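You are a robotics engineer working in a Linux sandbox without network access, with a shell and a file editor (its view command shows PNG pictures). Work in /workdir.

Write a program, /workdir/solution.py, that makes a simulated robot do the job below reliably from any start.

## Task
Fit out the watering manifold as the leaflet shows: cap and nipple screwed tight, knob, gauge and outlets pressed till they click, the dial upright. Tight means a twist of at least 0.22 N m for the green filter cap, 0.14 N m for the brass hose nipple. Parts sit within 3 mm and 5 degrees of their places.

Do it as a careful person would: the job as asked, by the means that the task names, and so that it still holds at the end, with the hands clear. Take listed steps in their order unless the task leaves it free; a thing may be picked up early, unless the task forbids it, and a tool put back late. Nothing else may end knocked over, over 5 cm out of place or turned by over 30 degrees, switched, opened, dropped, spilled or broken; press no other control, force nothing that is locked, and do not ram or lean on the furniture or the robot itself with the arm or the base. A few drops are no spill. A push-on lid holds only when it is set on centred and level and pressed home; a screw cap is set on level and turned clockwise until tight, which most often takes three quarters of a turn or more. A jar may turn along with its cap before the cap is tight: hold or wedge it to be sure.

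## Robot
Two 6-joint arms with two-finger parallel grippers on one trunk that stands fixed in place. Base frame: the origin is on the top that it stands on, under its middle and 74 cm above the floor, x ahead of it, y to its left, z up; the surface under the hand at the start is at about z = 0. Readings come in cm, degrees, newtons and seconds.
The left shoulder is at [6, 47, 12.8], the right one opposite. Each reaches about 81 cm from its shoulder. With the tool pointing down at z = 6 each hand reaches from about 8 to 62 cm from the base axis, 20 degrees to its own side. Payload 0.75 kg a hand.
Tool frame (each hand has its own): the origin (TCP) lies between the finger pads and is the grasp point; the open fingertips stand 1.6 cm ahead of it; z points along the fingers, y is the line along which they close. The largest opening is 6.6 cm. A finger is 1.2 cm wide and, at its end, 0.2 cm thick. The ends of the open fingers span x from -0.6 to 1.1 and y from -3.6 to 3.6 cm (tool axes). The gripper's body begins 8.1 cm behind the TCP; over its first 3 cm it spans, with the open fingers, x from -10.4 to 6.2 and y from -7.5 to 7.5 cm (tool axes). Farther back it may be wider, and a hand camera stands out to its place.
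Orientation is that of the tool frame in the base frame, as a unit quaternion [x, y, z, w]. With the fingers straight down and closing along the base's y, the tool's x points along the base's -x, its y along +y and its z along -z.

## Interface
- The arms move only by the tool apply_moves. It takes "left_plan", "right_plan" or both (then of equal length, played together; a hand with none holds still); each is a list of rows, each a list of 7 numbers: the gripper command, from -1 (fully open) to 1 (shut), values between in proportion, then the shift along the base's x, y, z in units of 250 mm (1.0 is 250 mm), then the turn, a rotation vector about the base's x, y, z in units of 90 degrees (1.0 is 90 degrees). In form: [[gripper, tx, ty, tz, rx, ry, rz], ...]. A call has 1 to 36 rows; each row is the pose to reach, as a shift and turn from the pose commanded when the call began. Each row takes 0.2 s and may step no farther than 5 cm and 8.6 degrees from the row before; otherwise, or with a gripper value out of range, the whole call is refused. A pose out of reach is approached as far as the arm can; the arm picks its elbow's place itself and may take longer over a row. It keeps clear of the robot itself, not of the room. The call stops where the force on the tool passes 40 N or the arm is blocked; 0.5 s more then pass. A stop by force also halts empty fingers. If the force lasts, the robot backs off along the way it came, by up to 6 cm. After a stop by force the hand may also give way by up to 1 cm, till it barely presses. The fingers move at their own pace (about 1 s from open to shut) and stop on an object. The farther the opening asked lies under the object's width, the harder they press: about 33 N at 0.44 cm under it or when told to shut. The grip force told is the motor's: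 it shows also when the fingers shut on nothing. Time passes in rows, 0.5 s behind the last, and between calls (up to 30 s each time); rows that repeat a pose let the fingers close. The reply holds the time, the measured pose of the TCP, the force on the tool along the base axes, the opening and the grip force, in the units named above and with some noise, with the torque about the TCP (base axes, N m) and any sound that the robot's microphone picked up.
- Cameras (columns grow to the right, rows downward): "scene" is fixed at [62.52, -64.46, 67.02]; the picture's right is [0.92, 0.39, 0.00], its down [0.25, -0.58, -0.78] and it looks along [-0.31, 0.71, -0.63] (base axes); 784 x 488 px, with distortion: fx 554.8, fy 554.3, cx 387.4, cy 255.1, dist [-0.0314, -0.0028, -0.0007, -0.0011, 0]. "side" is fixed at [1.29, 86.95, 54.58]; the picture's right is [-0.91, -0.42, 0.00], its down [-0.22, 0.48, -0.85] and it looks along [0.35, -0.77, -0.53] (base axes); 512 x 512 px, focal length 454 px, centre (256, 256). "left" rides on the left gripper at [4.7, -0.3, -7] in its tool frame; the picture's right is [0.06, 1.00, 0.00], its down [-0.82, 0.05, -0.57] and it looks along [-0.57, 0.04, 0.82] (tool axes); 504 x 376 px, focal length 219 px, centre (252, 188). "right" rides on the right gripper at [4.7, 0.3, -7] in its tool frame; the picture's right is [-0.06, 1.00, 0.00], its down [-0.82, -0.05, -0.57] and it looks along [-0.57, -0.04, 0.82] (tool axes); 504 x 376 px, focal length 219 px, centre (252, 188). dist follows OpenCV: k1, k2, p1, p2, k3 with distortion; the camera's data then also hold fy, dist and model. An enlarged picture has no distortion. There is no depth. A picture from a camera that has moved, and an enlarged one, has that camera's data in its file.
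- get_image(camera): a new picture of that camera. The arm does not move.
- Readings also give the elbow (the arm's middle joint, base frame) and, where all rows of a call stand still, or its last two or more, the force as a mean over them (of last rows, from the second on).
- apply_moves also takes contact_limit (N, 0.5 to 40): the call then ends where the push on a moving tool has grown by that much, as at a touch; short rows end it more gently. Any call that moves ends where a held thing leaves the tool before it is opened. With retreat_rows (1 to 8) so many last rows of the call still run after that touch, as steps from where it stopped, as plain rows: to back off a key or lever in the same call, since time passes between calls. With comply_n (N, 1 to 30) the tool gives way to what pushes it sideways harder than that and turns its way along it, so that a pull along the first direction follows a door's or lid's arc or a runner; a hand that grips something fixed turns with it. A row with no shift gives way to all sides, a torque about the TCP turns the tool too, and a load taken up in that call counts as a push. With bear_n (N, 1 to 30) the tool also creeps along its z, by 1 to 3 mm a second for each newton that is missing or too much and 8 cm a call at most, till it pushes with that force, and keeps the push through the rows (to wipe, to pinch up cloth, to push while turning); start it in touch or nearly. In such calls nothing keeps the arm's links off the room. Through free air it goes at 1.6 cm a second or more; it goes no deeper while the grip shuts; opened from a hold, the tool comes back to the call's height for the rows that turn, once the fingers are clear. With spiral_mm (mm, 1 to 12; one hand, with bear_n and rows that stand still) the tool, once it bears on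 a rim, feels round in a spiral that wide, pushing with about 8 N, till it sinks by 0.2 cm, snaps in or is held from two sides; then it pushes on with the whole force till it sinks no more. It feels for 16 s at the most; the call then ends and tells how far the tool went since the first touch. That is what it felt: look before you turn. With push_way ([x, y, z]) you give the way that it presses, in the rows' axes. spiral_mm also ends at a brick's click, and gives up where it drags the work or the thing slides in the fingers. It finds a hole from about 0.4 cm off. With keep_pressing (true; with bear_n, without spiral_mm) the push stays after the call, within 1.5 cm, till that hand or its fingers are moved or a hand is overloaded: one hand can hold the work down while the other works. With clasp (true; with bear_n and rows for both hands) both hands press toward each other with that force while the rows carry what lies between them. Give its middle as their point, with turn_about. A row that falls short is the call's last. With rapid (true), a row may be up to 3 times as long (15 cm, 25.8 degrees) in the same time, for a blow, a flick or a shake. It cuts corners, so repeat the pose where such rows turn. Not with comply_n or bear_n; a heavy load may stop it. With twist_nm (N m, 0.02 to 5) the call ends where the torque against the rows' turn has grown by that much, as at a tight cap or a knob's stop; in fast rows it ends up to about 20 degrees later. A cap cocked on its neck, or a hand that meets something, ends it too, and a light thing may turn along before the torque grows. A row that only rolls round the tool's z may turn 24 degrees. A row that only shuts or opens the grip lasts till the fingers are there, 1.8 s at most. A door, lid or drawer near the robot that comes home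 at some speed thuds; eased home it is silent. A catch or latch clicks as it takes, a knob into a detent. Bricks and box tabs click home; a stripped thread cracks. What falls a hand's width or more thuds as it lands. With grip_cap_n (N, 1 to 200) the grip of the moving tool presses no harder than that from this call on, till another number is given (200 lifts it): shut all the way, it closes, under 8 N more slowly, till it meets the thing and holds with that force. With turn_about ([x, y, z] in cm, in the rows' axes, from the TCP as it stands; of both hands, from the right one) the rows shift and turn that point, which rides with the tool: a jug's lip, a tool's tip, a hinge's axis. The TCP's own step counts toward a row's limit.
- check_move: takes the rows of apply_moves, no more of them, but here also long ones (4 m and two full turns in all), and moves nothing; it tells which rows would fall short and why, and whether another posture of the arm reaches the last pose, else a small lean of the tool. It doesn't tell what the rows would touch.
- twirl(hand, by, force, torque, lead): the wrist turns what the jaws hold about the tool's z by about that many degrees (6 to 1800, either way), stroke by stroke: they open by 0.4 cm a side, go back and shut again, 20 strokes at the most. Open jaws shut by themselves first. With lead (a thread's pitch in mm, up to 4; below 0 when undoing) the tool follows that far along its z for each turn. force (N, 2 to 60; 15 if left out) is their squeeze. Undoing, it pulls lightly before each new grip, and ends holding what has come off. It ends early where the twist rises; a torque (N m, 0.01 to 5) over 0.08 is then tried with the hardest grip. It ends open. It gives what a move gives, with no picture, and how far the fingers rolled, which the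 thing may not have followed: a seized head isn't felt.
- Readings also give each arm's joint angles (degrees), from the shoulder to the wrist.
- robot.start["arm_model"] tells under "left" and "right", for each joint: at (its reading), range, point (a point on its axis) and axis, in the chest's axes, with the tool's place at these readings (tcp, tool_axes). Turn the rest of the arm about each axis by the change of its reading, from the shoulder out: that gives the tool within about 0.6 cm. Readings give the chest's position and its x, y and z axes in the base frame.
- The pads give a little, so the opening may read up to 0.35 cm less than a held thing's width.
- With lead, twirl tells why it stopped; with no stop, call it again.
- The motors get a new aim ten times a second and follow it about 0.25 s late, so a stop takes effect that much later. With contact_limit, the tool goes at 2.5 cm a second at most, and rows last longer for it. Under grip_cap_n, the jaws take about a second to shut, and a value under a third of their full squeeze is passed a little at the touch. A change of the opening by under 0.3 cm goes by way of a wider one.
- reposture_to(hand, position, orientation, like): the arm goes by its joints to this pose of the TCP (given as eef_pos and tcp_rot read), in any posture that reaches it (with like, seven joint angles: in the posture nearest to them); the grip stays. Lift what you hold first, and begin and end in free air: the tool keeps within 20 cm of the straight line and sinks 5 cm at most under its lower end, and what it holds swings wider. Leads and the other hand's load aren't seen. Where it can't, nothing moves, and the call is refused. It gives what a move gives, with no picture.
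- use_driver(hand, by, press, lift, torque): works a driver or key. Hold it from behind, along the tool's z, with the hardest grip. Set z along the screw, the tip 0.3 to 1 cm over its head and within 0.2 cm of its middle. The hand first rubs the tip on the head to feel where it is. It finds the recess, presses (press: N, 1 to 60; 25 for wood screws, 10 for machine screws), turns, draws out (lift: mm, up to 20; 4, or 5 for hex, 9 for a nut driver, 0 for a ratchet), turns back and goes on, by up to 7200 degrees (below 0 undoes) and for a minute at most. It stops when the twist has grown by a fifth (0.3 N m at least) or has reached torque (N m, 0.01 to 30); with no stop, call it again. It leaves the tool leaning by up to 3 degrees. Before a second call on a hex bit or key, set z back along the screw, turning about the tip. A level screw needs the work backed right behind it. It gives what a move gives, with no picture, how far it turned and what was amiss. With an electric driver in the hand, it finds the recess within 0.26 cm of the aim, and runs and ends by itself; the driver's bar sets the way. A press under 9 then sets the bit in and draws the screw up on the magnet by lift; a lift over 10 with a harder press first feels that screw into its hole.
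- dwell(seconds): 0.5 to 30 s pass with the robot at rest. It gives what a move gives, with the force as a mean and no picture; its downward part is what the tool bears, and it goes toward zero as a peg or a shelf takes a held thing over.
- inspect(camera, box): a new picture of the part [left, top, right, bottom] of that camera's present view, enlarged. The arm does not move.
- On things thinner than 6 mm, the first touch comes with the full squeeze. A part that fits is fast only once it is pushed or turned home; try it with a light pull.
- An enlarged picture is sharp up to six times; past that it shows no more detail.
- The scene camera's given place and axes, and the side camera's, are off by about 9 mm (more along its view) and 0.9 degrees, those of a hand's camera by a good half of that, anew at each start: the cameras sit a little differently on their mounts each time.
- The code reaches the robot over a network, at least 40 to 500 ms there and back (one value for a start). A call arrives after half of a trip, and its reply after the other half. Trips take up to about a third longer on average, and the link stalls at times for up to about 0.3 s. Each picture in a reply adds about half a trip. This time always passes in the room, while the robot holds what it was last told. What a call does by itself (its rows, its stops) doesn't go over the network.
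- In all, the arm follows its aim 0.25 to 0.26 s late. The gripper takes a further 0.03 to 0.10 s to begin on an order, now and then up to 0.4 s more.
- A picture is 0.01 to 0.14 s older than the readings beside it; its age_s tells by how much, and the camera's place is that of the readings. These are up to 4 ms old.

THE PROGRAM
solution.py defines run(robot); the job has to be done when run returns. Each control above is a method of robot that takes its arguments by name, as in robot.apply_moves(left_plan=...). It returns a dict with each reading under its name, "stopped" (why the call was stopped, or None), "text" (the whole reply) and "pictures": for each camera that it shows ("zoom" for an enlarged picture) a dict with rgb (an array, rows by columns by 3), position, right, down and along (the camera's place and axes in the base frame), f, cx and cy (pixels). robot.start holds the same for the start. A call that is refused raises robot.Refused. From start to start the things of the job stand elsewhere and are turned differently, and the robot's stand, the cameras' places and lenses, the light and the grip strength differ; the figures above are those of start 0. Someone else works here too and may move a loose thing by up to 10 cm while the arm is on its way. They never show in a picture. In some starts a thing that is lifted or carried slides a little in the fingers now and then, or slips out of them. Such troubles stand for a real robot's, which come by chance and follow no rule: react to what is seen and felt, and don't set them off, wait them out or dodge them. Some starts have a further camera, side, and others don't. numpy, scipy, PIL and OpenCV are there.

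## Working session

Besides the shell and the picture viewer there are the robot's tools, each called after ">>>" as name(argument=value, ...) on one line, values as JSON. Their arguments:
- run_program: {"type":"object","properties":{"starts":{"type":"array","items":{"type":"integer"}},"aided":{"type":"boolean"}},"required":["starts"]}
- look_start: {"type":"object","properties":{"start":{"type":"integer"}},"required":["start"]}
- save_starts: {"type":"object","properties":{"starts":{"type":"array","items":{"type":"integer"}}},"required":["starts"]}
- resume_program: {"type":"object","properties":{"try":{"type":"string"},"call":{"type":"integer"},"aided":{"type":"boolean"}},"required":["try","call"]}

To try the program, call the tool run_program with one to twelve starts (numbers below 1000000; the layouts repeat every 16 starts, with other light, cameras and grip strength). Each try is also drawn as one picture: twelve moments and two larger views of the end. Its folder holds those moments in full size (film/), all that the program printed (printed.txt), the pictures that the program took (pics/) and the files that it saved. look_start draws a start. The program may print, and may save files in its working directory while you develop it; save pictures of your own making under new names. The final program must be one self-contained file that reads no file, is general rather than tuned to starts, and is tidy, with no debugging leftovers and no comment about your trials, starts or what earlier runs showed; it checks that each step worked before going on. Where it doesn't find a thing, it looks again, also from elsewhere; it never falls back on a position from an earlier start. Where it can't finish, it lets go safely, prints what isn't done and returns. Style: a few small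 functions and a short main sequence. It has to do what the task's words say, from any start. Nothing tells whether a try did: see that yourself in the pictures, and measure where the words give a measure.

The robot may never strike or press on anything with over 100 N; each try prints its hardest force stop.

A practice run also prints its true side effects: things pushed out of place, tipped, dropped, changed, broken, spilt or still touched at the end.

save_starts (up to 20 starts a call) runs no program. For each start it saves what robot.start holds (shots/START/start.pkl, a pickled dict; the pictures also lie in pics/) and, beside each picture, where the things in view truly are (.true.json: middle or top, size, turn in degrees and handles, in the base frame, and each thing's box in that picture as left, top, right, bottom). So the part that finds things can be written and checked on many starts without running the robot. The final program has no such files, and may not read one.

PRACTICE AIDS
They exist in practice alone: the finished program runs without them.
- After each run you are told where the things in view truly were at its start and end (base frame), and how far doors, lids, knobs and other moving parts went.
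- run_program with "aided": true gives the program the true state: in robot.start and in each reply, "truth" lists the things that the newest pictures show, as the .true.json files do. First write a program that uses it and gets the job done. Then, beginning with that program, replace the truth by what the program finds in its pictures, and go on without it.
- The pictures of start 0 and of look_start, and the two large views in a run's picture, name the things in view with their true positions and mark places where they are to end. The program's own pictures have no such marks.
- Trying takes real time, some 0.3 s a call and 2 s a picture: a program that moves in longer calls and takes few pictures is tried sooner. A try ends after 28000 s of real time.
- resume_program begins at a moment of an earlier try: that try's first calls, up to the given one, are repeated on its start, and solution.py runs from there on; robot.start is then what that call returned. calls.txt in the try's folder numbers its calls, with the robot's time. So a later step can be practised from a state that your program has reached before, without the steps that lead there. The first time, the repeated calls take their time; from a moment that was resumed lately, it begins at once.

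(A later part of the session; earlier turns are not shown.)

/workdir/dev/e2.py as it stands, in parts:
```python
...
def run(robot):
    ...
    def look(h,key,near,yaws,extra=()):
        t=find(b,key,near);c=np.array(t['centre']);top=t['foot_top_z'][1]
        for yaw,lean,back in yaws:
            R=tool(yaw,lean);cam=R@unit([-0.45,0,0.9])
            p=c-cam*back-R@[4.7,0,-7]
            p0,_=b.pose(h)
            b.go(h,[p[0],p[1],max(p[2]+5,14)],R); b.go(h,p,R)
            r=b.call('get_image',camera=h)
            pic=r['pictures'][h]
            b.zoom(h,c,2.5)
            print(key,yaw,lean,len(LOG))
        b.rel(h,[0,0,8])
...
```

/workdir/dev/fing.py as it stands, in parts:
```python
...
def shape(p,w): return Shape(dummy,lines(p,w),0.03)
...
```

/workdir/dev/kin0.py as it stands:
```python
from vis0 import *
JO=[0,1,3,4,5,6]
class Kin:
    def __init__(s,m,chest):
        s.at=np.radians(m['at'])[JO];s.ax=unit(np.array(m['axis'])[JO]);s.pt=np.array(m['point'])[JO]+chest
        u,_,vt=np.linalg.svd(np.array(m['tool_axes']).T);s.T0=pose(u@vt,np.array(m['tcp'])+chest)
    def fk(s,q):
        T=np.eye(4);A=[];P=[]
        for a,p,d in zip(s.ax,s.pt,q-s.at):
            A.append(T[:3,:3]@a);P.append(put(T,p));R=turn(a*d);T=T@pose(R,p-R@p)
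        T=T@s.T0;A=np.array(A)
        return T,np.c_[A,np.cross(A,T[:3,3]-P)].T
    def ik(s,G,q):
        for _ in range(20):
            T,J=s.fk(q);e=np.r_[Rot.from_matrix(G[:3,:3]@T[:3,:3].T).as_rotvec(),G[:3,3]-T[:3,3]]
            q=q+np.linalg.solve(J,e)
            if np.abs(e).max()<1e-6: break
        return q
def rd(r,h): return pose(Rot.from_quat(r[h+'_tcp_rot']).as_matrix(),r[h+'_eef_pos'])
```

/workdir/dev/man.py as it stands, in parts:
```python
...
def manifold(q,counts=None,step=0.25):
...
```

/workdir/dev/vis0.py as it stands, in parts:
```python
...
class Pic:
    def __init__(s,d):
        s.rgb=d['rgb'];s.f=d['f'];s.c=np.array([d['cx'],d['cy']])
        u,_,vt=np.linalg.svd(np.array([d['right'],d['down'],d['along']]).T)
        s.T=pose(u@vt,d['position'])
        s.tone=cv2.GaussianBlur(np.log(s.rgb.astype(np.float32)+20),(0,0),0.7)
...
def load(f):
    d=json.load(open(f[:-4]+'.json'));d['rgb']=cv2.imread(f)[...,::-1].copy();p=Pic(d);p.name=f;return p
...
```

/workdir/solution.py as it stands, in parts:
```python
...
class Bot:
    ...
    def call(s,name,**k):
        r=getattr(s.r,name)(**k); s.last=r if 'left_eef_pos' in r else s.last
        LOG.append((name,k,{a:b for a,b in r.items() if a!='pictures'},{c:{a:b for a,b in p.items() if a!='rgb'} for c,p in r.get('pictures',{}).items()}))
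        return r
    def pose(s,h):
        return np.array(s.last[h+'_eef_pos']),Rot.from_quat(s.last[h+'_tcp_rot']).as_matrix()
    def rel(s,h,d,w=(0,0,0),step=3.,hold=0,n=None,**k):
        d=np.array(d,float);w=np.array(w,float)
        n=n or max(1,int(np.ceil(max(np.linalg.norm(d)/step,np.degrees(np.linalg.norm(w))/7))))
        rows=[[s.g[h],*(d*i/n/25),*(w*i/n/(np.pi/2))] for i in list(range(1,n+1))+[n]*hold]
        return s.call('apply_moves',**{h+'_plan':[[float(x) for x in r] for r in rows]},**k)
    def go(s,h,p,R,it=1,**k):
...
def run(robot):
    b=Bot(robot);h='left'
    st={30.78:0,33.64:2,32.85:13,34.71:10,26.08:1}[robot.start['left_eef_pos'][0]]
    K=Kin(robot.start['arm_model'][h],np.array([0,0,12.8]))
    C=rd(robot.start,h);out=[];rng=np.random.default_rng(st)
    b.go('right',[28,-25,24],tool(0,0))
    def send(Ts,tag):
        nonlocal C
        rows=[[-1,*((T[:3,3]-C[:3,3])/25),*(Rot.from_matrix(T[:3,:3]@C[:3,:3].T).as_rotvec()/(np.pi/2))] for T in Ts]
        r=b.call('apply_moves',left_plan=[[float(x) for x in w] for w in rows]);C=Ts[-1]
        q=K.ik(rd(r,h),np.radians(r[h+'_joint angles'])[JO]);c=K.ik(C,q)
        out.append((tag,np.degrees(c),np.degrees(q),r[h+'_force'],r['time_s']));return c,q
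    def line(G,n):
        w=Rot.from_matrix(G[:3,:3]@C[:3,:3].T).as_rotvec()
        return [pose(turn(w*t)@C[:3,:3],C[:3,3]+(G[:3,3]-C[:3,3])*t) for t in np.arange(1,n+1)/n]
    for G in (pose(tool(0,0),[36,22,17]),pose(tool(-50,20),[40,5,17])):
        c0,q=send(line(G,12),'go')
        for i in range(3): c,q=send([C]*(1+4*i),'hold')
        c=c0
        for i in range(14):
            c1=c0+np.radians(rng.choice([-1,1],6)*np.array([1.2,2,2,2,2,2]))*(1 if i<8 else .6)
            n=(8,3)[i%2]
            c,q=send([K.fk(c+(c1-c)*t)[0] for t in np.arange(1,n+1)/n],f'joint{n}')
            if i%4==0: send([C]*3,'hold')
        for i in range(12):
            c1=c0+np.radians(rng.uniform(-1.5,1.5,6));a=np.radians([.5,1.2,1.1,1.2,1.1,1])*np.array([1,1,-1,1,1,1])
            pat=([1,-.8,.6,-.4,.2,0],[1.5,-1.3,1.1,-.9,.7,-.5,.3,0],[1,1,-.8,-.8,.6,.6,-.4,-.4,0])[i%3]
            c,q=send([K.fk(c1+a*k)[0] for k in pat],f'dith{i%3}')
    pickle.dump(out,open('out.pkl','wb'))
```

View /workdir/tmp/scenes0.png

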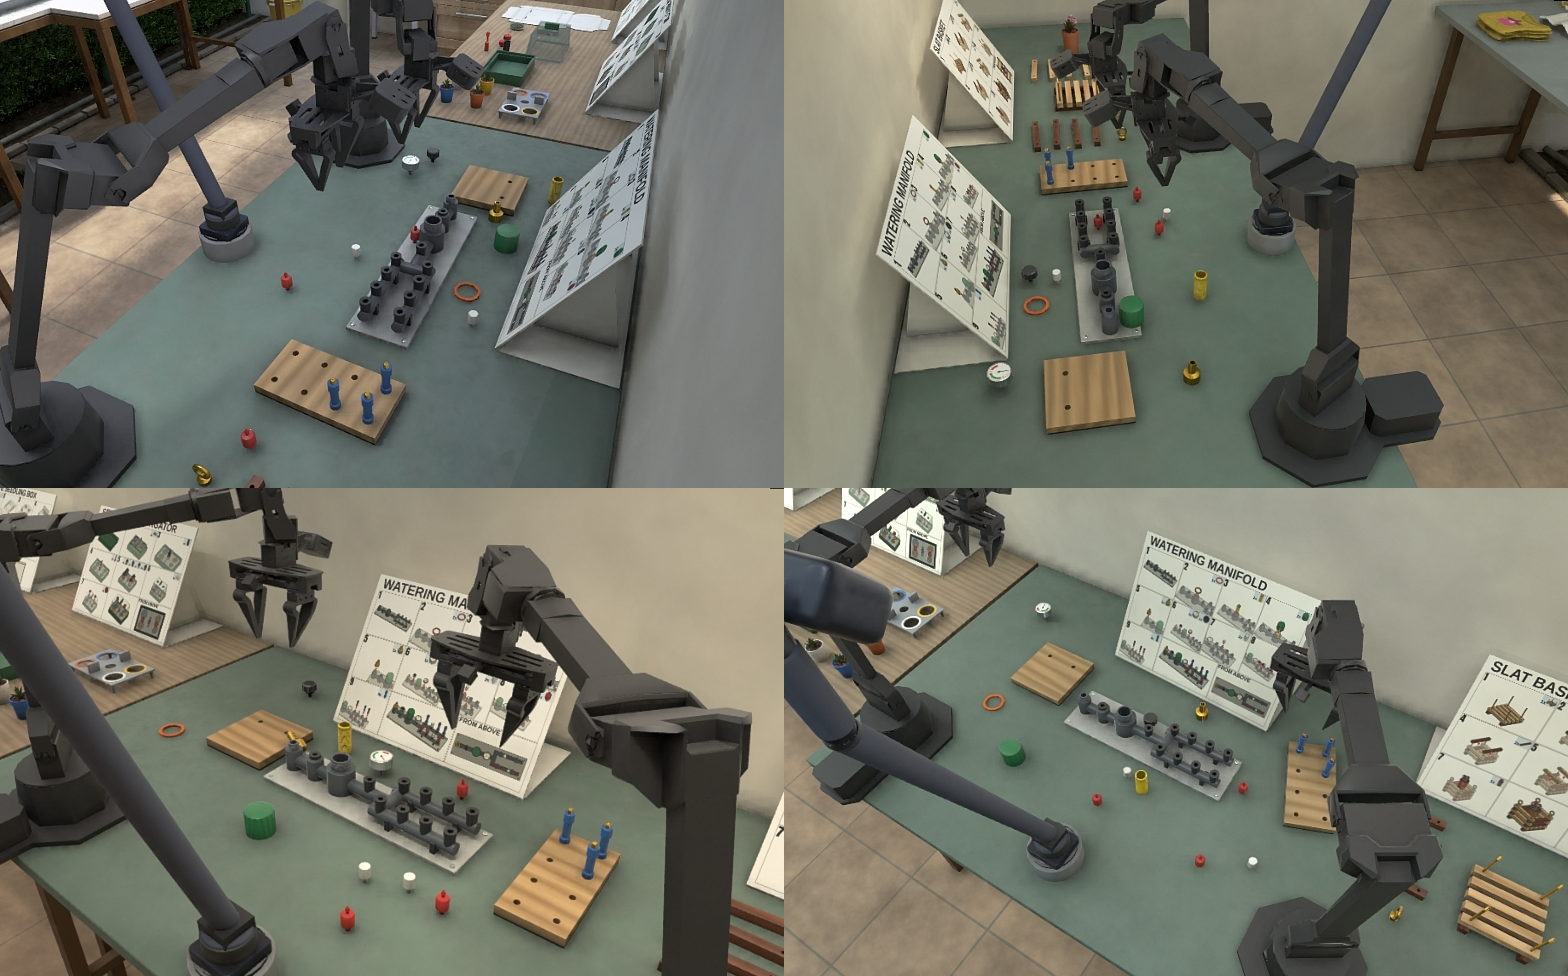

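```bash
mkdir -p /workdir/dev/src; cd /workdir/dev/src; cat > a_head.py <<'E'
"""Fit out the watering manifold, guided by the two hand cameras.

The manifold serves as a calibration target for both arms. Each part is then found by colour, measured by
fitting its outline, gripped, measured again in the fingers, brought over its socket and seated.
Lengths are in cm, angles in radians, poses are 4 x 4 matrices in the base frame.
"""
from itertools import product

import cv2
import numpy as np
from numpy import radians
from numpy.linalg import inv, norm
from scipy.optimize import least_squares
from scipy.spatial.transform import Rotation

# ---------------------------------------------------------------- what the things look like

# Half sections (radius, height) of the parts, from the foot up.
PROFILES = {
    'ring': [(1.7, .08), (1.78, 0), (2.22, 0), (2.3, .08), (2.3, .4), (2.22, .48), (1.78, .48), (1.7, .4), (1.7, .08)],
    'screen': [(1.0, 0), (1.21, 0), (1.21, 5.8), (1.0, 5.8), (1.0, 0)],
    'cap': [(0, 3.6), (1.8, 3.6), (1.8, 0), (2.35, 0), (2.35, 3.76), (2.24, 4), (0, 4)],
    'nipple': [(0, 1.6), (1.05, 1.6), (1.05, 0), (1.43, 0), (1.43, 1.69), (1.16, 1.96), (.61, 1.96), (.64, 3.54),
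               (.58, 4.2), (.44, 4.2), (.44, 2.5)],
    'knob': [(0, 0), (.38, 0), (.38, 1.15), (.92, 1.15), (.92, 1.72), (1.5, 1.72), (1.5, 3.06), (1.3, 3.3), (0, 3.3)],
    'gauge': [(0, 0), (.38, 0), (.38, 1.2), (.6, 1.2), (.6, 2), (2, 2), (2, 3.74), (1.91, 3.9), (1.82, 3.9), (0, 3.9)],
    'plug': [(0, 0), (.38, 0), (.38, 1.2), (.8, 1.2), (.8, 3), (0, 3)],
    'dripper': [(0, 0), (.38, 0), (.38, 1.15), (.95, 1.15), (.95, 2.74), (.81, 2.98), (.24, 3.03), (.24, 3.58),
                (.31, 3.58), (.2, 4.1), (0, 4.1)],
    'mister': [(0, 0), (.38, 0), (.38, 1.2), (.77, 1.2), (.77, 1.76), (.59, 1.86), (.59, 4.93), (.77, 5.03),
               (.77, 6.41), (.42, 6.52), (.42, 6.94), (.29, 7.1), (0, 7.1)],
}

# The manifold's frame: origin on the table under the plate's middle, y toward the nipple.
PLATE_X, PLATE_Y, PLATE_TOP = 5.45, 19.4, .8
PIPE_Z, SOCKET_TOP = 2.6, 5.35
NIPPLE_Y, KNOB_Y, FILTER_Y, GAUGE_Y = 17.15, 12.15, 6.36, .36
OUTLET_X, OUTLET_YS = 3.0, (-4.24, -8.44, -12.64, -16.84)
MOUTH = [(1, SOCKET_TOP), (.54, SOCKET_TOP), (.405, SOCKET_TOP - .11), (.405, SOCKET_TOP - 1.2)]
FILTER = [(2.39, PLATE_TOP), (2.39, 5.05), (1.6, 5.05), (1.6, 6.89), (1.28, 6.89), (1.28, 4), (0, 4)]
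INLET = [(1.46, PLATE_TOP), (1.46, 4.6), (.85, 4.6), (.85, 5.8), (.58, 5.8), (.58, 4), (0, 4)]
VALVE = [(1.46, PLATE_TOP), (1.46, 4.53), (1, 4.53)] + MOUTH
RISER = [(.7, PIPE_Z), (1, 4.7)] + MOUTH
RISERS = [(x, y) for x in (-OUTLET_X, OUTLET_X) for y in OUTLET_YS] + [(0, GAUGE_Y)]
UPRIGHTS = [(FILTER, (0, FILTER_Y)), (INLET, (0, NIPPLE_Y)), (VALVE, (0, KNOB_Y))] + [(RISER, at) for at in RISERS]
PIPES = [((x, -18), (x, -2.44), .97) for x in (-OUTLET_X, OUTLET_X)] + [
    ((0, -3.65), (0, NIPPLE_Y), 1.06), ((-OUTLET_X, -3.65), (OUTLET_X, -3.65), 1)]

X, Y, Z = np.eye(3)


class Trouble(Exception):
    """A step did not work out; the message says which."""


# ---------------------------------------------------------------- geometry

def unit(v):
    return v / np.maximum(norm(v, axis=-1, keepdims=True), 1e-12)


def turn(vector):
    return cv2.Rodrigues(np.array(vector, float))[0]


def turn_vector(matrix):
    return cv2.Rodrigues(np.ascontiguousarray(matrix))[0].ravel()


def pose(axes=np.eye(3), place=(0, 0, 0)):
    result = np.eye(4)
    result[:3, :3], result[:3, 3] = axes, place
    return result


def put(frame, points):
    return np.asarray(points, float) @ frame[:3, :3].T + frame[:3, 3]


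def shifted(frame, shift):
    return pose(frame[:3, :3], frame[:3, 3] + shift)


def nudged(frame, step):
    """The frame turned about its origin by step[:3] and shifted by step[3:]."""
    return pose(turn(step[:3]) @ frame[:3, :3], frame[:3, 3] + step[3:])


def step_between(start, end):
    return np.r_[turn_vector(end[:3, :3] @ start[:3, :3].T), end[:3, 3] - start[:3, 3]]


def tool_axes(yaw, lean):
    """Fingers down, then leaning by `lean` toward the heading `yaw`; a positive lean lowers the camera."""
    return turn(yaw * Z) @ turn((np.pi - lean) * Y)


E
cat > b_vision.py <<'E'
# ---------------------------------------------------------------- fitting outlines to pictures

class Shape:
    """A thing made of turned solids (profile, origin, axis) and straight edges (start, end)."""

    def __init__(self, solids, lines=(), spacing=.15):
        bands, creases, flanks = [], [], []
        for profile, origin, axis in solids:
            profile = np.array(profile, float)
            u = unit(np.cross(axis, [.3, .5, .1]))
            v = np.cross(axis, u)
            runs = np.diff(profile, axis=0)
            normals = unit(runs[:, ::-1] * [1, -1])
            for i, run in enumerate(runs):
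                count = int(np.ceil(norm(run) / spacing)) * (normals[i, 0] > .2)
                flanks += [(len(bands), (k + .5) / count, side) for k in range(count) for side in (1, -1)]
                bands.append([*origin, *axis, *u, *v, *profile[i], *profile[i + 1], *normals[i]])
            for i in np.nonzero(profile[:, 0])[0]:
                (radius, height), normal = profile[i], unit(normals[max(i - 1, 0):i + 1].sum(0))
                angles = np.linspace(0, 2 * np.pi, max(12, int(2 * np.pi * radius / spacing)), endpoint=False)
                out = np.outer(np.cos(angles), u) + np.outer(np.sin(angles), v)
                creases.append(np.c_[origin + height * axis + radius * out, np.cross(axis, out),
                                     normal[0] * out + normal[1] * axis])
        for start, end in np.array(lines, float):
            points = np.linspace(start, end, int(norm(end - start) / spacing / 2) + 4)[1:-1]
            creases.append(np.c_[points, np.tile(np.r_[unit(end - start), Z], (len(points), 1))])
        self.bands = np.reshape(bands, (-1, 18))
        self.flanks = np.reshape(flanks, (-1, 3))
        self.creases = np.vstack(creases)

    def hides(self, eye, points):
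        """Whether the shape lies between the eye and each point."""
        rays, axes, start = points - eye, self.bands[:, 3:6], eye - self.bands[:, :3]
        r0, z0, r1, z1, nr, nz = self.bands[:, 12:].T
        sz, dz = (start * axes).sum(1), rays @ axes.T
        ss, sd, dd = (start ** 2).sum(1) - sz ** 2, rays @ start.T - dz * sz, (rays ** 2).sum(1)[:, None] - dz ** 2
        k, m = nr * r0 + nz * (z0 - sz), -nz * dz
        a, b, c = nr ** 2 * dd - m * m, nr ** 2 * sd - k * m, nr ** 2 * ss - k * k
        hidden = np.zeros(len(points), bool)
        with np.errstate(all='ignore'):
            root = np.sqrt(np.where(abs(nr) < 1e-3, 0, b * b - a * c))
            for t in ((root - b) / a, (-root - b) / a):
                r, z = np.sqrt(ss + 2 * t * sd + t * t * dd) - r0, sz + t * dz - z0
                along = (r * (r1 - r0) + z * (z1 - z0)) / ((r1 - r0) ** 2 + (z1 - z0) ** 2)
                hidden |= ((t > 0) & (t < 1) & (along >= 0) & (along <= 1) & (abs(nr * r + nz * z) < 5e-3)).any(1)
        return hidden

    def outline(self, eye):
        """Rows of point, tangent and surface normal along all creases and all silhouettes seen from the eye."""
        band = self.bands[self.flanks[:, 0].astype(int)]
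        origin, axis, u, v = np.split(band[:, :12], 4, axis=1)
        r0, z0, r1, z1, nr, nz = np.split(band[:, 12:], 6, axis=1)
        x, y, z = (((eye - origin) * e).sum(1, keepdims=True) for e in (u, v, axis))
        cosine = (nr * r0 + nz * (z0 - z)) / (nr * np.hypot(x, y) + 1e-9)
        angle = np.arctan2(y, x) + self.flanks[:, 2:] * np.arccos(np.clip(cosine, -1, 1))
        out = np.cos(angle) * u + np.sin(angle) * v
        run = (z1 - z0) * axis + (r1 - r0) * out
        rows = np.c_[origin + z0 * axis + r0 * out + self.flanks[:, 1:2] * run, unit(run), nr * out + nz * axis]
        return np.vstack([self.creases, rows[abs(cosine[:, 0]) < 1]])

    def edges(self, picture, frame):
        """The outline points that the picture can show (in the shape's frame) and their normals in the picture."""
        eye = put(inv(frame), picture.camera[:3, 3])
        rows = self.outline(eye)
        rows = rows[picture.shows(put(frame, rows[:, :3]))]
        rows = rows[~self.hides(eye, rows[:, :3] + .015 * rows[:, 6:])]
        here, next_to = (picture.project(put(frame, rows[:, :3] + k * rows[:, 3:6]))[0] for k in (0, .01))
        return rows[:, :3], unit(next_to - here)[:, ::-1] * [1, -1]


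def manifold_shape():
    solids = [(profile, np.r_[at, 0], Z) for profile, at in UPRIGHTS]
    for start, end, radius in PIPES:
        run = np.r_[np.subtract(end, start), 0]
        solids.append(([(0, 0), (radius, 0), (radius, norm(run)), (0, norm(run))], np.r_[start, PIPE_Z], unit(run)))
    corners = [(x * PLATE_X, y * PLATE_Y, PLATE_TOP) for x, y in ((-1, -1), (1, -1), (1, 1), (-1, 1))]
    return Shape(solids, [(corners[i - 1], corners[i]) for i in range(4)], .25)


MANIFOLD = manifold_shape()
SHAPES = {kind: Shape([(profile, np.zeros(3), Z)], spacing=.12) for kind, profile in PROFILES.items()}


def sample(image, pixels):
    return cv2.remap(image, pixels.astype(np.float32), None, cv2.INTER_LINEAR, borderMode=cv2.BORDER_REPLICATE)


class Picture:
    """A hand camera's picture, placed by the arm's calibration."""

    def __init__(self, data, arm):
        self.rgb, self.focal, self.centre = data['rgb'], data['f'], np.array([data['cx'], data['cy']])
        self.tone = cv2.GaussianBlur(np.log(self.rgb.astype(np.float32) + 20), (0, 0), .7)
        self.arm, self.width = arm, arm.width
        self.joints = arm.solve(camera_pose(data) @ inv(arm.design_mount))
        self.place()

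    def place(self):
        self.tool = self.arm.forward(self.joints + self.arm.offsets)
        self.camera = self.tool @ self.arm.mount
        self.covered = np.zeros(self.rgb.shape[:2], np.uint8)
        for side in (1, -1):
            self.cover(put(self.tool, (FINGER_HULL + [0, self.width / 2, 0]) * [1, side, 1]))

    def cover(self, points):
        cv2.fillConvexPoly(self.covered, cv2.convexHull(np.int32(self.project(points)[0])), 1)

    def project(self, points):
        local = (points - self.camera[:3, 3]) @ self.camera[:3, :3]
        depth = np.maximum(local[..., 2], .5)
        return local[..., :2] / depth[..., None] * self.focal + self.centre, depth

    def rays(self, pixels):
        flat = (np.asarray(pixels, float) - self.centre) / self.focal
        return unit(flat @ self.camera[:3, :2].T + self.camera[:3, 2])

    def shows(self, points):
        pixels, depth = self.project(points)
        last = np.array(self.covered.shape[::-1]) - 4
        column, row = np.moveaxis(np.clip(pixels, 0, last).astype(int), -1, 0)
        return (depth > 1) & (pixels > 3).all(-1) & (pixels < last).all(-1) & (self.covered[row, column] == 0)

    def nearest_edges(self, pixels, normals, reach):
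        """For each pixel the offset along its normal to the likeliest edge, and that edge's strength (0 to 1)."""
        steps = np.arange(-np.ceil(reach) - 2, np.ceil(reach) + 2.1)
        line = pixels[:, None] + steps[:, None] * normals[:, None]
        tone = sum(sample(self.tone, line + k * normals[:, None, ::-1] * [1, -1]) for k in (-1.5, 0, 1.5)) / 3
        slope = norm(tone[:, 2:] - tone[:, :-2], axis=2) / 2
        before, here, after = slope[:, :-2], slope[:, 1:-1], slope[:, 2:]
        peak = (here > before) & (here >= after) & (here > .02)
        offset = steps[2:-2] + peak * (before - after) / np.minimum(2 * (before - 2 * here + after), -1e-9)
        strength = peak * np.minimum(here / .15, 1)
        best = np.arange(len(pixels)), (strength * np.exp(-(offset / reach) ** 2)).argmax(1)
        return offset[best], strength[best]

    def edge_maps(self, blur):
        """How much of an edge there is at each pixel, for eight directions of its normal."""
        tone = cv2.GaussianBlur(self.tone, (0, 0), blur)
        dx, dy = cv2.Sobel(tone, -1, 1, 0) * blur / 8, cv2.Sobel(tone, -1, 0, 1) * blur / 8
        slopes = np.array([norm(dx * np.cos(a) + dy * np.sin(a), axis=2) for a in np.arange(8) * np.pi / 8])
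        return np.clip(slopes - np.roll(slopes, 4, axis=0), 0, .07) * (self.covered == 0)


def camera_pose(data):
    u, _, vt = np.linalg.svd(np.array([data['right'], data['down'], data['along']]).T)
    return pose(u @ vt, data['position'])


def sweep(shape, frame, picture, spans, spacing):
    """The frame, shifted within +-spans, at which the shape's outline lies best on edges; and a score."""
    points, normals = shape.edges(picture, frame)
    if len(points) < 20:
        return frame, 0
    keep = slice(None, None, max(1, len(points) // 250))
    points, normals = put(frame, points[keep]), normals[keep]
    maps = picture.edge_maps(max(1., .4 * spacing * picture.focal / np.median(picture.project(points)[1])))
    bins = np.round(np.arctan2(normals[:, 1], normals[:, 0]) / np.pi * 8).astype(int) % 8
    shifts = np.array(list(product(*[np.arange(-round(s / spacing), round(s / spacing) + 1) * spacing for s in spans])))
    pixels = np.clip(picture.project(points + shifts[:, None])[0] + .5, 0, np.array(maps.shape[:0:-1]) - 1).astype(int)
    scores = maps[bins, pixels[..., 1], pixels[..., 0]].mean(1)
    return shifted(frame, shifts[scores.argmax()]), scores.max()


def fit(shape, frame, pictures, reaches, doubt):
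    """Pull the shape's outline onto the pictures' edges, searching ever nearer (`reaches`, cm).

    `doubt` holds how far the given frame may be off, turns first. Returns the frame, the share of the
    outline that lies on edges, and the information matrix of the fit.
    """
    first, stiffness = frame, np.diag(1 / np.square(doubt))
    share, information = 0., np.zeros((6, 6))
    for reach in reaches:
        matches = []
        for picture in pictures:
            points, normals = shape.edges(picture, frame)
            if len(points) > 10:
                pixels, depth = picture.project(put(frame, points))
                scale = picture.focal / np.median(depth)
                near = np.clip(reach * scale, 1.5, 25)
                offset, strength = picture.nearest_edges(pixels, normals, near)
                matches.append((picture, points, normals, pixels + offset[:, None] * normals, strength, near / 3, scale))
        if not matches:
            return first, 0., information
        for _ in range(3):
            information, pull, on_edge = np.zeros((6, 6)), np.zeros(6), []
            for picture, points, normals, goals, strength, spread, scale in matches:
                world = put(frame, points)
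                pixels, depth = picture.project(world)
                miss = ((goals - pixels) * normals).sum(1)
                slope = np.c_[normals * picture.focal, -(normals * (pixels - picture.centre)).sum(1)] / depth[:, None]
                slope = slope @ picture.camera[:3, :3].T
                slope = np.c_[np.cross(world - frame[:3, 3], slope), slope]
                weight = strength / (spread + miss ** 2 / spread) ** 2 / 10
                information += slope.T @ (slope * weight[:, None])
                pull += slope.T @ (weight * miss)
                on_edge.append((abs(miss) < max(.8, .04 * scale)) & (strength > 0))
            frame = nudged(frame, np.linalg.solve(information + stiffness, pull + stiffness @ step_between(frame, first)))
            share = np.concatenate(on_edge).mean()
    return frame, share, information


E
cat > c_arm.py <<'E'
# ---------------------------------------------------------------- the arms

# One finger, with its inner face at y = 0 (tool frame), drawn a little large.
FINGER_HULL = np.array([(-.6, -.05, 1.65), (.6, -.05, 1.65), (-.6, .3, 1.65), (.6, .3, 1.65), (1.5, 2.6, -3.2),
                        (-1.8, -.05, -6), (-1.8, 4, -6), (1.5, 4, -5)])


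class Arm:
    """One arm: its kinematics, its calibration and its moves. Poses given to it and by it are true ones."""

    def __init__(self, link, name):
        self.link, self.name, self.side = link, name, 1 if name == 'left' else -1
        model = link.reading['arm_model'][name]
        shoulder, elbow, wrist = np.array(model['point'])[[1, 3, 5]]
        self.shoulder = shoulder + [0, 0, link.reading['chest position'][2]]
        self.lengths = norm(elbow - shoulder), norm(wrist - elbow), norm(model['tcp'] - wrist)
        self.limits = radians(np.array(model['range'])[[0, 1, 3, 4, 5, 6]])
        self.limits[1:3] += (self.solve(self.read_pose())[1:3] - radians(model['at'])[[1, 3]])[:, None]
        self.limits[[3, 4], 0], self.limits[3, 1] = radians([-100, 18]), radians(100)
        self.design_mount = self.mount = inv(self.read_pose()) @ camera_pose(link.reading['pictures'][name])
        self.offsets = np.zeros(6)
        self.opening = 6.6

    def forward(self, joints):
        waist, shoulder, elbow, twist, bend, roll = joints
        upper = turn(waist * Z) @ turn(shoulder * Y)
        fore = upper @ turn(elbow * Y)
        hand = fore @ turn(twist * Z) @ turn(bend * Y) @ turn(roll * Z)
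        return pose(hand, self.shoulder + np.c_[upper[:, 2], fore[:, 2], hand[:, 2]] @ self.lengths)

    def solve(self, tool):
        """The joint angles for a tool pose; the arm is stretched out where it does not reach."""
        upper, fore, hand = self.lengths
        x, y, z = tool[:3, 3] - hand * tool[:3, 2] - self.shoulder
        elbow = np.arccos(np.clip((x * x + y * y + z * z - upper ** 2 - fore ** 2) / (2 * upper * fore), -1, 1))
        shoulder = np.arctan2(np.hypot(x, y), z) - np.arctan2(fore * np.sin(elbow), upper + fore * np.cos(elbow))
        waist = np.arctan2(y, x)
        wrist = (turn(waist * Z) @ turn((shoulder + elbow) * Y)).T @ tool[:3, :3]
        return np.array([waist, shoulder, elbow, np.arctan2(wrist[1, 2], wrist[0, 2]),
                         np.arccos(np.clip(wrist[2, 2], -1, 1)), np.arctan2(wrist[2, 1], -wrist[2, 0])])

    def slack(self, tool):
        """How far the pose keeps the joints from their ends and from a straight elbow; negative beyond them."""
        joints = self.solve(tool)
        return min(joints[2] - radians(20), *(joints - self.limits[:, 0]), *(self.limits[:, 1] - radians(4) - joints),
                   joints[5] - self.limits[5, 0] - radians(4))

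    def read_pose(self):
        reading = self.link.reading
        return pose(Rotation.from_quat(reading[self.name + '_tcp_rot']).as_matrix(), reading[self.name + '_eef_pos'])

    @property
    def tool(self):
        return self.forward(self.solve(self.read_pose()) + self.offsets)

    @property
    def width(self):
        return self.link.reading[self.name + '_width']

    def play(self, steps, **options):
        """Run rows given as turns and shifts from the pose last commanded."""
        rows = [[float(v) for v in (1 - self.opening / 3.3, *step[3:] / 25, *step[:3] / radians(90))] for step in steps]
        return self.link.call('apply_moves', **{self.name + '_plan': rows}, **options)

    def follow(self, tools, **options):
        """Pass through tool poses, one a row."""
        for k in range(0, len(tools), 36):
            start = self.read_pose()
            steps = [step_between(start, self.forward(self.solve(tool) - self.offsets)) for tool in tools[k:k + 36]]
            reply = self.play(steps, **options)
            if reply['stopped']:
                break
        return reply

    def glide(self, goal, pace=2., **options):
        """Go straight to a tool pose, `pace` cm a row."""
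        start = self.tool
        step = step_between(start, goal)
        count = int(np.ceil(max(norm(step[3:]) / pace, norm(step[:3]) / radians(7), .5)))
        return self.follow([nudged(start, step * (k + 1) / count) for k in range(count)], **options)

    def grip(self, opening, **options):
        self.opening = float(np.clip(opening, 0, 6.6))
        return self.play([np.zeros(6)], **options)

    def look(self, point=None, span=0):
        """A picture: the whole view, or enlarged to about `span` cm around a point."""
        if point is None:
            return Picture(self.link.call('get_image', camera=self.name)['pictures'][self.name], self)
        lens = self.link.lenses[self.name]
        size = np.array(lens['rgb'].shape[1::-1])
        x, y, depth = put(inv(self.tool @ self.mount), point)
        half = size / 2 / np.clip(size[1] * depth / lens['f'] / span, 1.2, 6)
        middle = np.clip(np.array([x, y]) / depth * lens['f'] + [lens['cx'], lens['cy']], half, size - half)
        box = [int(v) for v in (*middle - half, *middle + half)]
        return Picture(self.link.call('inspect', camera=self.name, box=box)['pictures']['zoom'], self)


class Link:
    """The robot, with its latest readings."""

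    def __init__(self, robot):
        self.robot, self.reading, self.lenses = robot, robot.start, robot.start['pictures']

    def call(self, name, **arguments):
        try:
            reply = getattr(self.robot, name)(**arguments)
        except self.robot.Refused as refusal:
            raise Trouble(f'{name} was refused: {refusal}')
        if 'left_eef_pos' in reply:
            self.reading = reply
        return reply


def joint_path(arm, tools):
    """Rows that lead through the tool poses with the joints moving evenly, easing off at the end."""
    corners = [arm.solve(tool) for tool in tools]
    joints = np.vstack([np.linspace(a, b, 12, endpoint=False) for a, b in zip(corners, corners[1:])] + corners[-1:])
    poses = [arm.forward(q) for q in joints]
    steps = np.array([step_between(a, b) for a, b in zip(poses, poses[1:])])
    rows = np.r_[0, np.cumsum(np.maximum(norm(steps[:, 3:], axis=1) / 4.2, norm(steps[:, :3], axis=1) / radians(7.8)))]
    marks = np.r_[np.linspace(0, max(rows[-1] - .6, 0), int(rows[-1] + .4) + 1)[1:], max(rows[-1] - .15, 0), rows[-1]]
    return [arm.forward([np.interp(mark, rows, column) for column in joints.T]) for mark in marks]


E
cat > d_calib.py <<'E'
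# ---------------------------------------------------------------- calibration

class Calibration:
    """The manifold's pose, the arms' joint offsets and the cameras' mounts, from all sightings so far."""

    DOUBT = np.r_[np.tile(np.r_[radians([.3, .3, .3, 3, 3, 3]), radians([.6] * 3), [.6] * 3], 2), 1, 50, 50, .3]
    NOISE = np.diag(np.r_[radians([.12] * 3), [.03] * 3] ** 2)

    def __init__(self, arms):
        self.arms, self.sightings = arms, []
        self.guess, self.values = None, np.zeros(28)
        self.manifold = None

    def adopt(self, values):
        for arm, own in zip(self.arms, values[:24].reshape(2, 12)):
            arm.offsets, arm.mount = own[:6], nudged(arm.design_mount, own[6:])
        self.manifold = nudged(self.guess, np.r_[0, 0, values[24:]])

    def misfit(self, values):
        self.adopt(values)
        misses = [values / self.DOUBT]
        for arm, joints, seen, anchor, weight in self.sightings:
            tool = arm.forward(joints + arm.offsets)
            misses.append(weight @ step_between(tool @ arm.mount @ seen @ anchor, self.manifold @ anchor))
        return np.concatenate(misses)

    def note(self, picture, frame, information):
        """Take in where a picture shows the manifold."""
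        if self.guess is None:
            self.guess = pose(turn(np.arctan2(frame[1, 0], frame[0, 0]) * Z), frame[:3, 3] * [1, 1, 0])
        middle = MANIFOLD.edges(picture, frame)[0].mean(0)
        move = np.eye(6)
        move[3:, :3] = np.cross(frame[:3, :3] @ middle, np.eye(3))
        spread = move @ inv(information + 1e-3 * np.eye(6)) @ move.T + self.NOISE
        weight = np.linalg.cholesky(inv(spread)).T
        self.sightings.append((picture.arm, picture.joints, inv(picture.camera) @ frame, pose(place=middle), weight))
        self.values = least_squares(self.misfit, self.values, x_scale=np.minimum(self.DOUBT, 1), loss='soft_l1',
                                    f_scale=2, max_nfev=8).x
        self.adopt(self.values)


def spot_manifold(picture, frame, spans, yaws):
    """Search a picture for the manifold around a frame; returns what `fit` returns."""
    tries = [sweep(MANIFOLD, nudged(frame, np.r_[0, 0, yaw, 0, 0, 0]), picture, spans, .5) for yaw in radians(yaws)]
    tries.sort(key=lambda item: -item[1])
    fits = [fit(MANIFOLD, start, [picture], (1, 1, .7, .5, .3, .2, .1), (.1, .1, .1, 2, 2, 2)) for start, _ in tries[:3]]
    return max(fits, key=lambda item: item[1])


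E
cat > ../devlog.py <<'E'


# ---- development wrapper (not part of the final program)
import pickle as _pk, time as _tm, traceback as _tb
LOG = []
_call = Link.call
def _logged(self, name, **k):
    r = _call(self, name, **k)
    LOG.append((name, k, {a: b for a, b in r.items() if a != 'pictures'}, {c: {a: b for a, b in p.items() if a != 'rgb'} for c, p in r.get('pictures', {}).items()}))
    return r
Link.call = _logged
_run = run
def run(robot):
    np.set_printoptions(precision=2, suppress=True, linewidth=200)
    LOG.append(('start', {}, {a: v for a, v in robot.start.items() if a != 'pictures'}, {c: {a: b for a, b in p.items() if a != 'rgb'} for c, p in robot.start['pictures'].items()}))
    t = _tm.time()
    try:
        _run(robot)
    except Exception:
        print(_tb.format_exc())
    finally:
        _pk.dump(LOG, open('log.pkl', 'wb'))
        print('calls', len(LOG), 'real', round(_tm.time() - t), 'cpu', round(_tm.process_time()))
E
cat > ../x1.py <<'E'
def travel(arm, goal):
    return arm.follow(joint_path(arm, [arm.tool, goal]))


def run(robot):
    link = Link(robot)
    arms = [Arm(link, 'left'), Arm(link, 'right')]
    cal = Calibration(arms)
    park = lambda arm: travel(arm, pose(tool_axes(0, 0), (28, 50 * arm.side, 27)))
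    park(arms[1])
    for arm in arms:
        s = arm.side
        travel(arm, pose(tool_axes(0, 0), (28, 26 * s, 28)))
        for w in (1.6, 3.2, 4.8, 6.6):
            arm.grip(w)
            arm.play([np.zeros(6)])
            arm.look(put(arm.tool, (0, 0, 1)), (w + 2.5) * .9)
        travel(arm, pose(tool_axes(radians(-10 * s), radians(10)), (38, 5 * s, 26)))
        p = arm.look()
        t = _tm.process_time()
        if cal.manifold is None:
            W, share, H = spot_manifold(p, pose(place=(37, 5, 0)), (9, 16, 0), range(-20, 21, 4))
        else:
            W, share, H = spot_manifold(p, cal.manifold, (3, 3, 1), range(-9, 10, 3))
        print(arm.name, 'first', round(share, 2), W[:3, 3], round(_tm.process_time() - t, 1))
        if share > .4:
            cal.note(p, W, H)
        for y, yaw, lean, d in ((0, 0, 15, 17), (0, -50, 25, 15), (3, -100, 0, 15), (10, -40, -10, 14), (8, 45, 20, 15), (5, 90, 0, 15)):
            target = put(cal.manifold, (0, y * s, 4))
            for k in range(30):
                A = tool_axes(radians(yaw * s), radians(lean))
                G = pose(A, target - d * A[:, 2] - 2 * A[:, 0])
                if arm.slack(G) > 0: break
                target = target + unit((arm.shoulder - target) * [1, 1, 0])
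            travel(arm, G)
            p = arm.look()
            t = _tm.process_time()
            W, share, H = spot_manifold(p, cal.manifold, (2, 2, .5), (-4, 0, 4))
            e = step_between(cal.manifold, W)
            if share > .4:
                cal.note(p, W, H)
            print(k, round(share, 2), np.degrees(e[:3]), e[3:], round(_tm.process_time() - t, 1))
        for x, y, lean in ((14, 22, -8), (28, 22, 0), (42, 22, 0), (47, 22, 18), (47, 46, 18), (42, 46, 0), (28, 46, 0)):
            G = pose(tool_axes(0, radians(lean)), (x, y * s, 28))
            if arm.slack(G) < 0: print('unreachable', x, y)
            travel(arm, G)
            arm.look()
        park(arm)
    v = cal.values
    print(np.degrees(v[:9]), v[9:12], '\n', np.degrees(v[12:21]), v[21:24], cal.manifold[:3, 3], np.sqrt((cal.misfit(v)[28:].reshape(-1, 6) ** 2).mean(1)))
    _pk.dump((cal.guess, v), open('cal.pkl', 'wb'))
E
cat > ../build.sh <<'E'
#!/bin/bash
# usage: build.sh [extra files...]  -> /workdir/solution.py with logging ; build.sh final -> clean
cd /workdir/dev
cat src/*.py > lib.py
if [ "$1" == final ]; then cp lib.py ../solution.py; else cat lib.py "$@" devlog.py > ../solution.py; fi
python3 -m py_compile ../solution.py && wc -l ../solution.py
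E
chmod +x ../build.sh; cd ..; ./build.sh x1.py; cat > t6.py <<'E'
from lib import *
import pickle,time
np.set_printoptions(precision=2,suppress=True,linewidth=200)
class R: pass
for i in range(16):
    r=R();r.start=pickle.load(open(f'../shots/{i}/start.pkl','rb'));L=Link(r);a=Arm(L,'left');b=Arm(L,'right')
    if i==0: print(np.degrees(a.limits),np.degrees(a.solve(a.read_pose())),np.abs(a.tool-a.read_pose()).max(),len(joint_path(a,[a.tool,pose(tool_axes(1,.3),(50,30,20))])))
    p=Picture(r.start['pictures']['left'],a);t=time.time()
    W,s,H=spot_manifold(p,pose(place=(37,5,0)),(9,16,0),range(-20,21,4));print(i,round(s,2),W[:3,3],np.degrees(turn_vector(W[:3,:3])),round(time.time()-t,1))
E
OMP_NUM_THREADS=1 python3 t6.py
```

```text
546 ../solution.py
[[-175.   175. ]
 [ -92.8   81.2]
 [  -9.2  166.8]
 [-100.   100. ]
 [  18.   126. ]
 [-175.   175. ]] [-50.14  17.18  69.21  -0.07  94.41 -49.92] 3.552713678800501e-15 10
0 0.77 [37.75  8.74 -0.36] [-0.86  0.76  1.9 ] 3.9
1 0.55 [36.84  4.27  0.88] [ 0.99 -1.98  0.9 ] 3.6
2 0.72 [37.04  9.4   0.04] [ 0.86 -2.78 -3.71] 5.5
3 0.27 [37.55 -0.73  0.21] [ 0.61 -0.03 15.81] 2.8
4 0.4 [32.51  1.73  0.23] [-3.44  2.07 -5.56] 5.2
5 0.52 [36.71 12.8   0.33] [-0.52  0.84  2.45] 5.2
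6 0.69 [35.46  1.45  0.33] [ 2.84  2.22 -3.27] 4.4
7 0.72 [38.42 -0.5  -0.54] [ 2.98 -4.11 -4.93] 4.1
8 0.76 [37.08 -2.03 -0.91] [-1.3   0.48  1.08] 4.7
9 0.39 [30.31  3.71  0.47] [ 3.24  0.11 -2.13] 4.0
10 0.5 [31.42 -6.7  -0.56] [ 0.02 -0.83  1.36] 3.8
11 0.81 [31.42 -4.65 -0.64] [ 1.62  0.37 -0.77] 4.1
12 0.75 [32.6   3.65 -0.56] [-0.54 -0.74  2.46] 4.4
13 0.46 [37.87  7.69 -0.35] [ 0.21 -1.82 -2.65] 5.8
14 0.46 [30.69  4.38  0.61] [0.36 2.81 4.16] 4.1
15 0.69 [36.57 12.15 -0.57] [-2.44 -0.94 -0.33] 5.5
```

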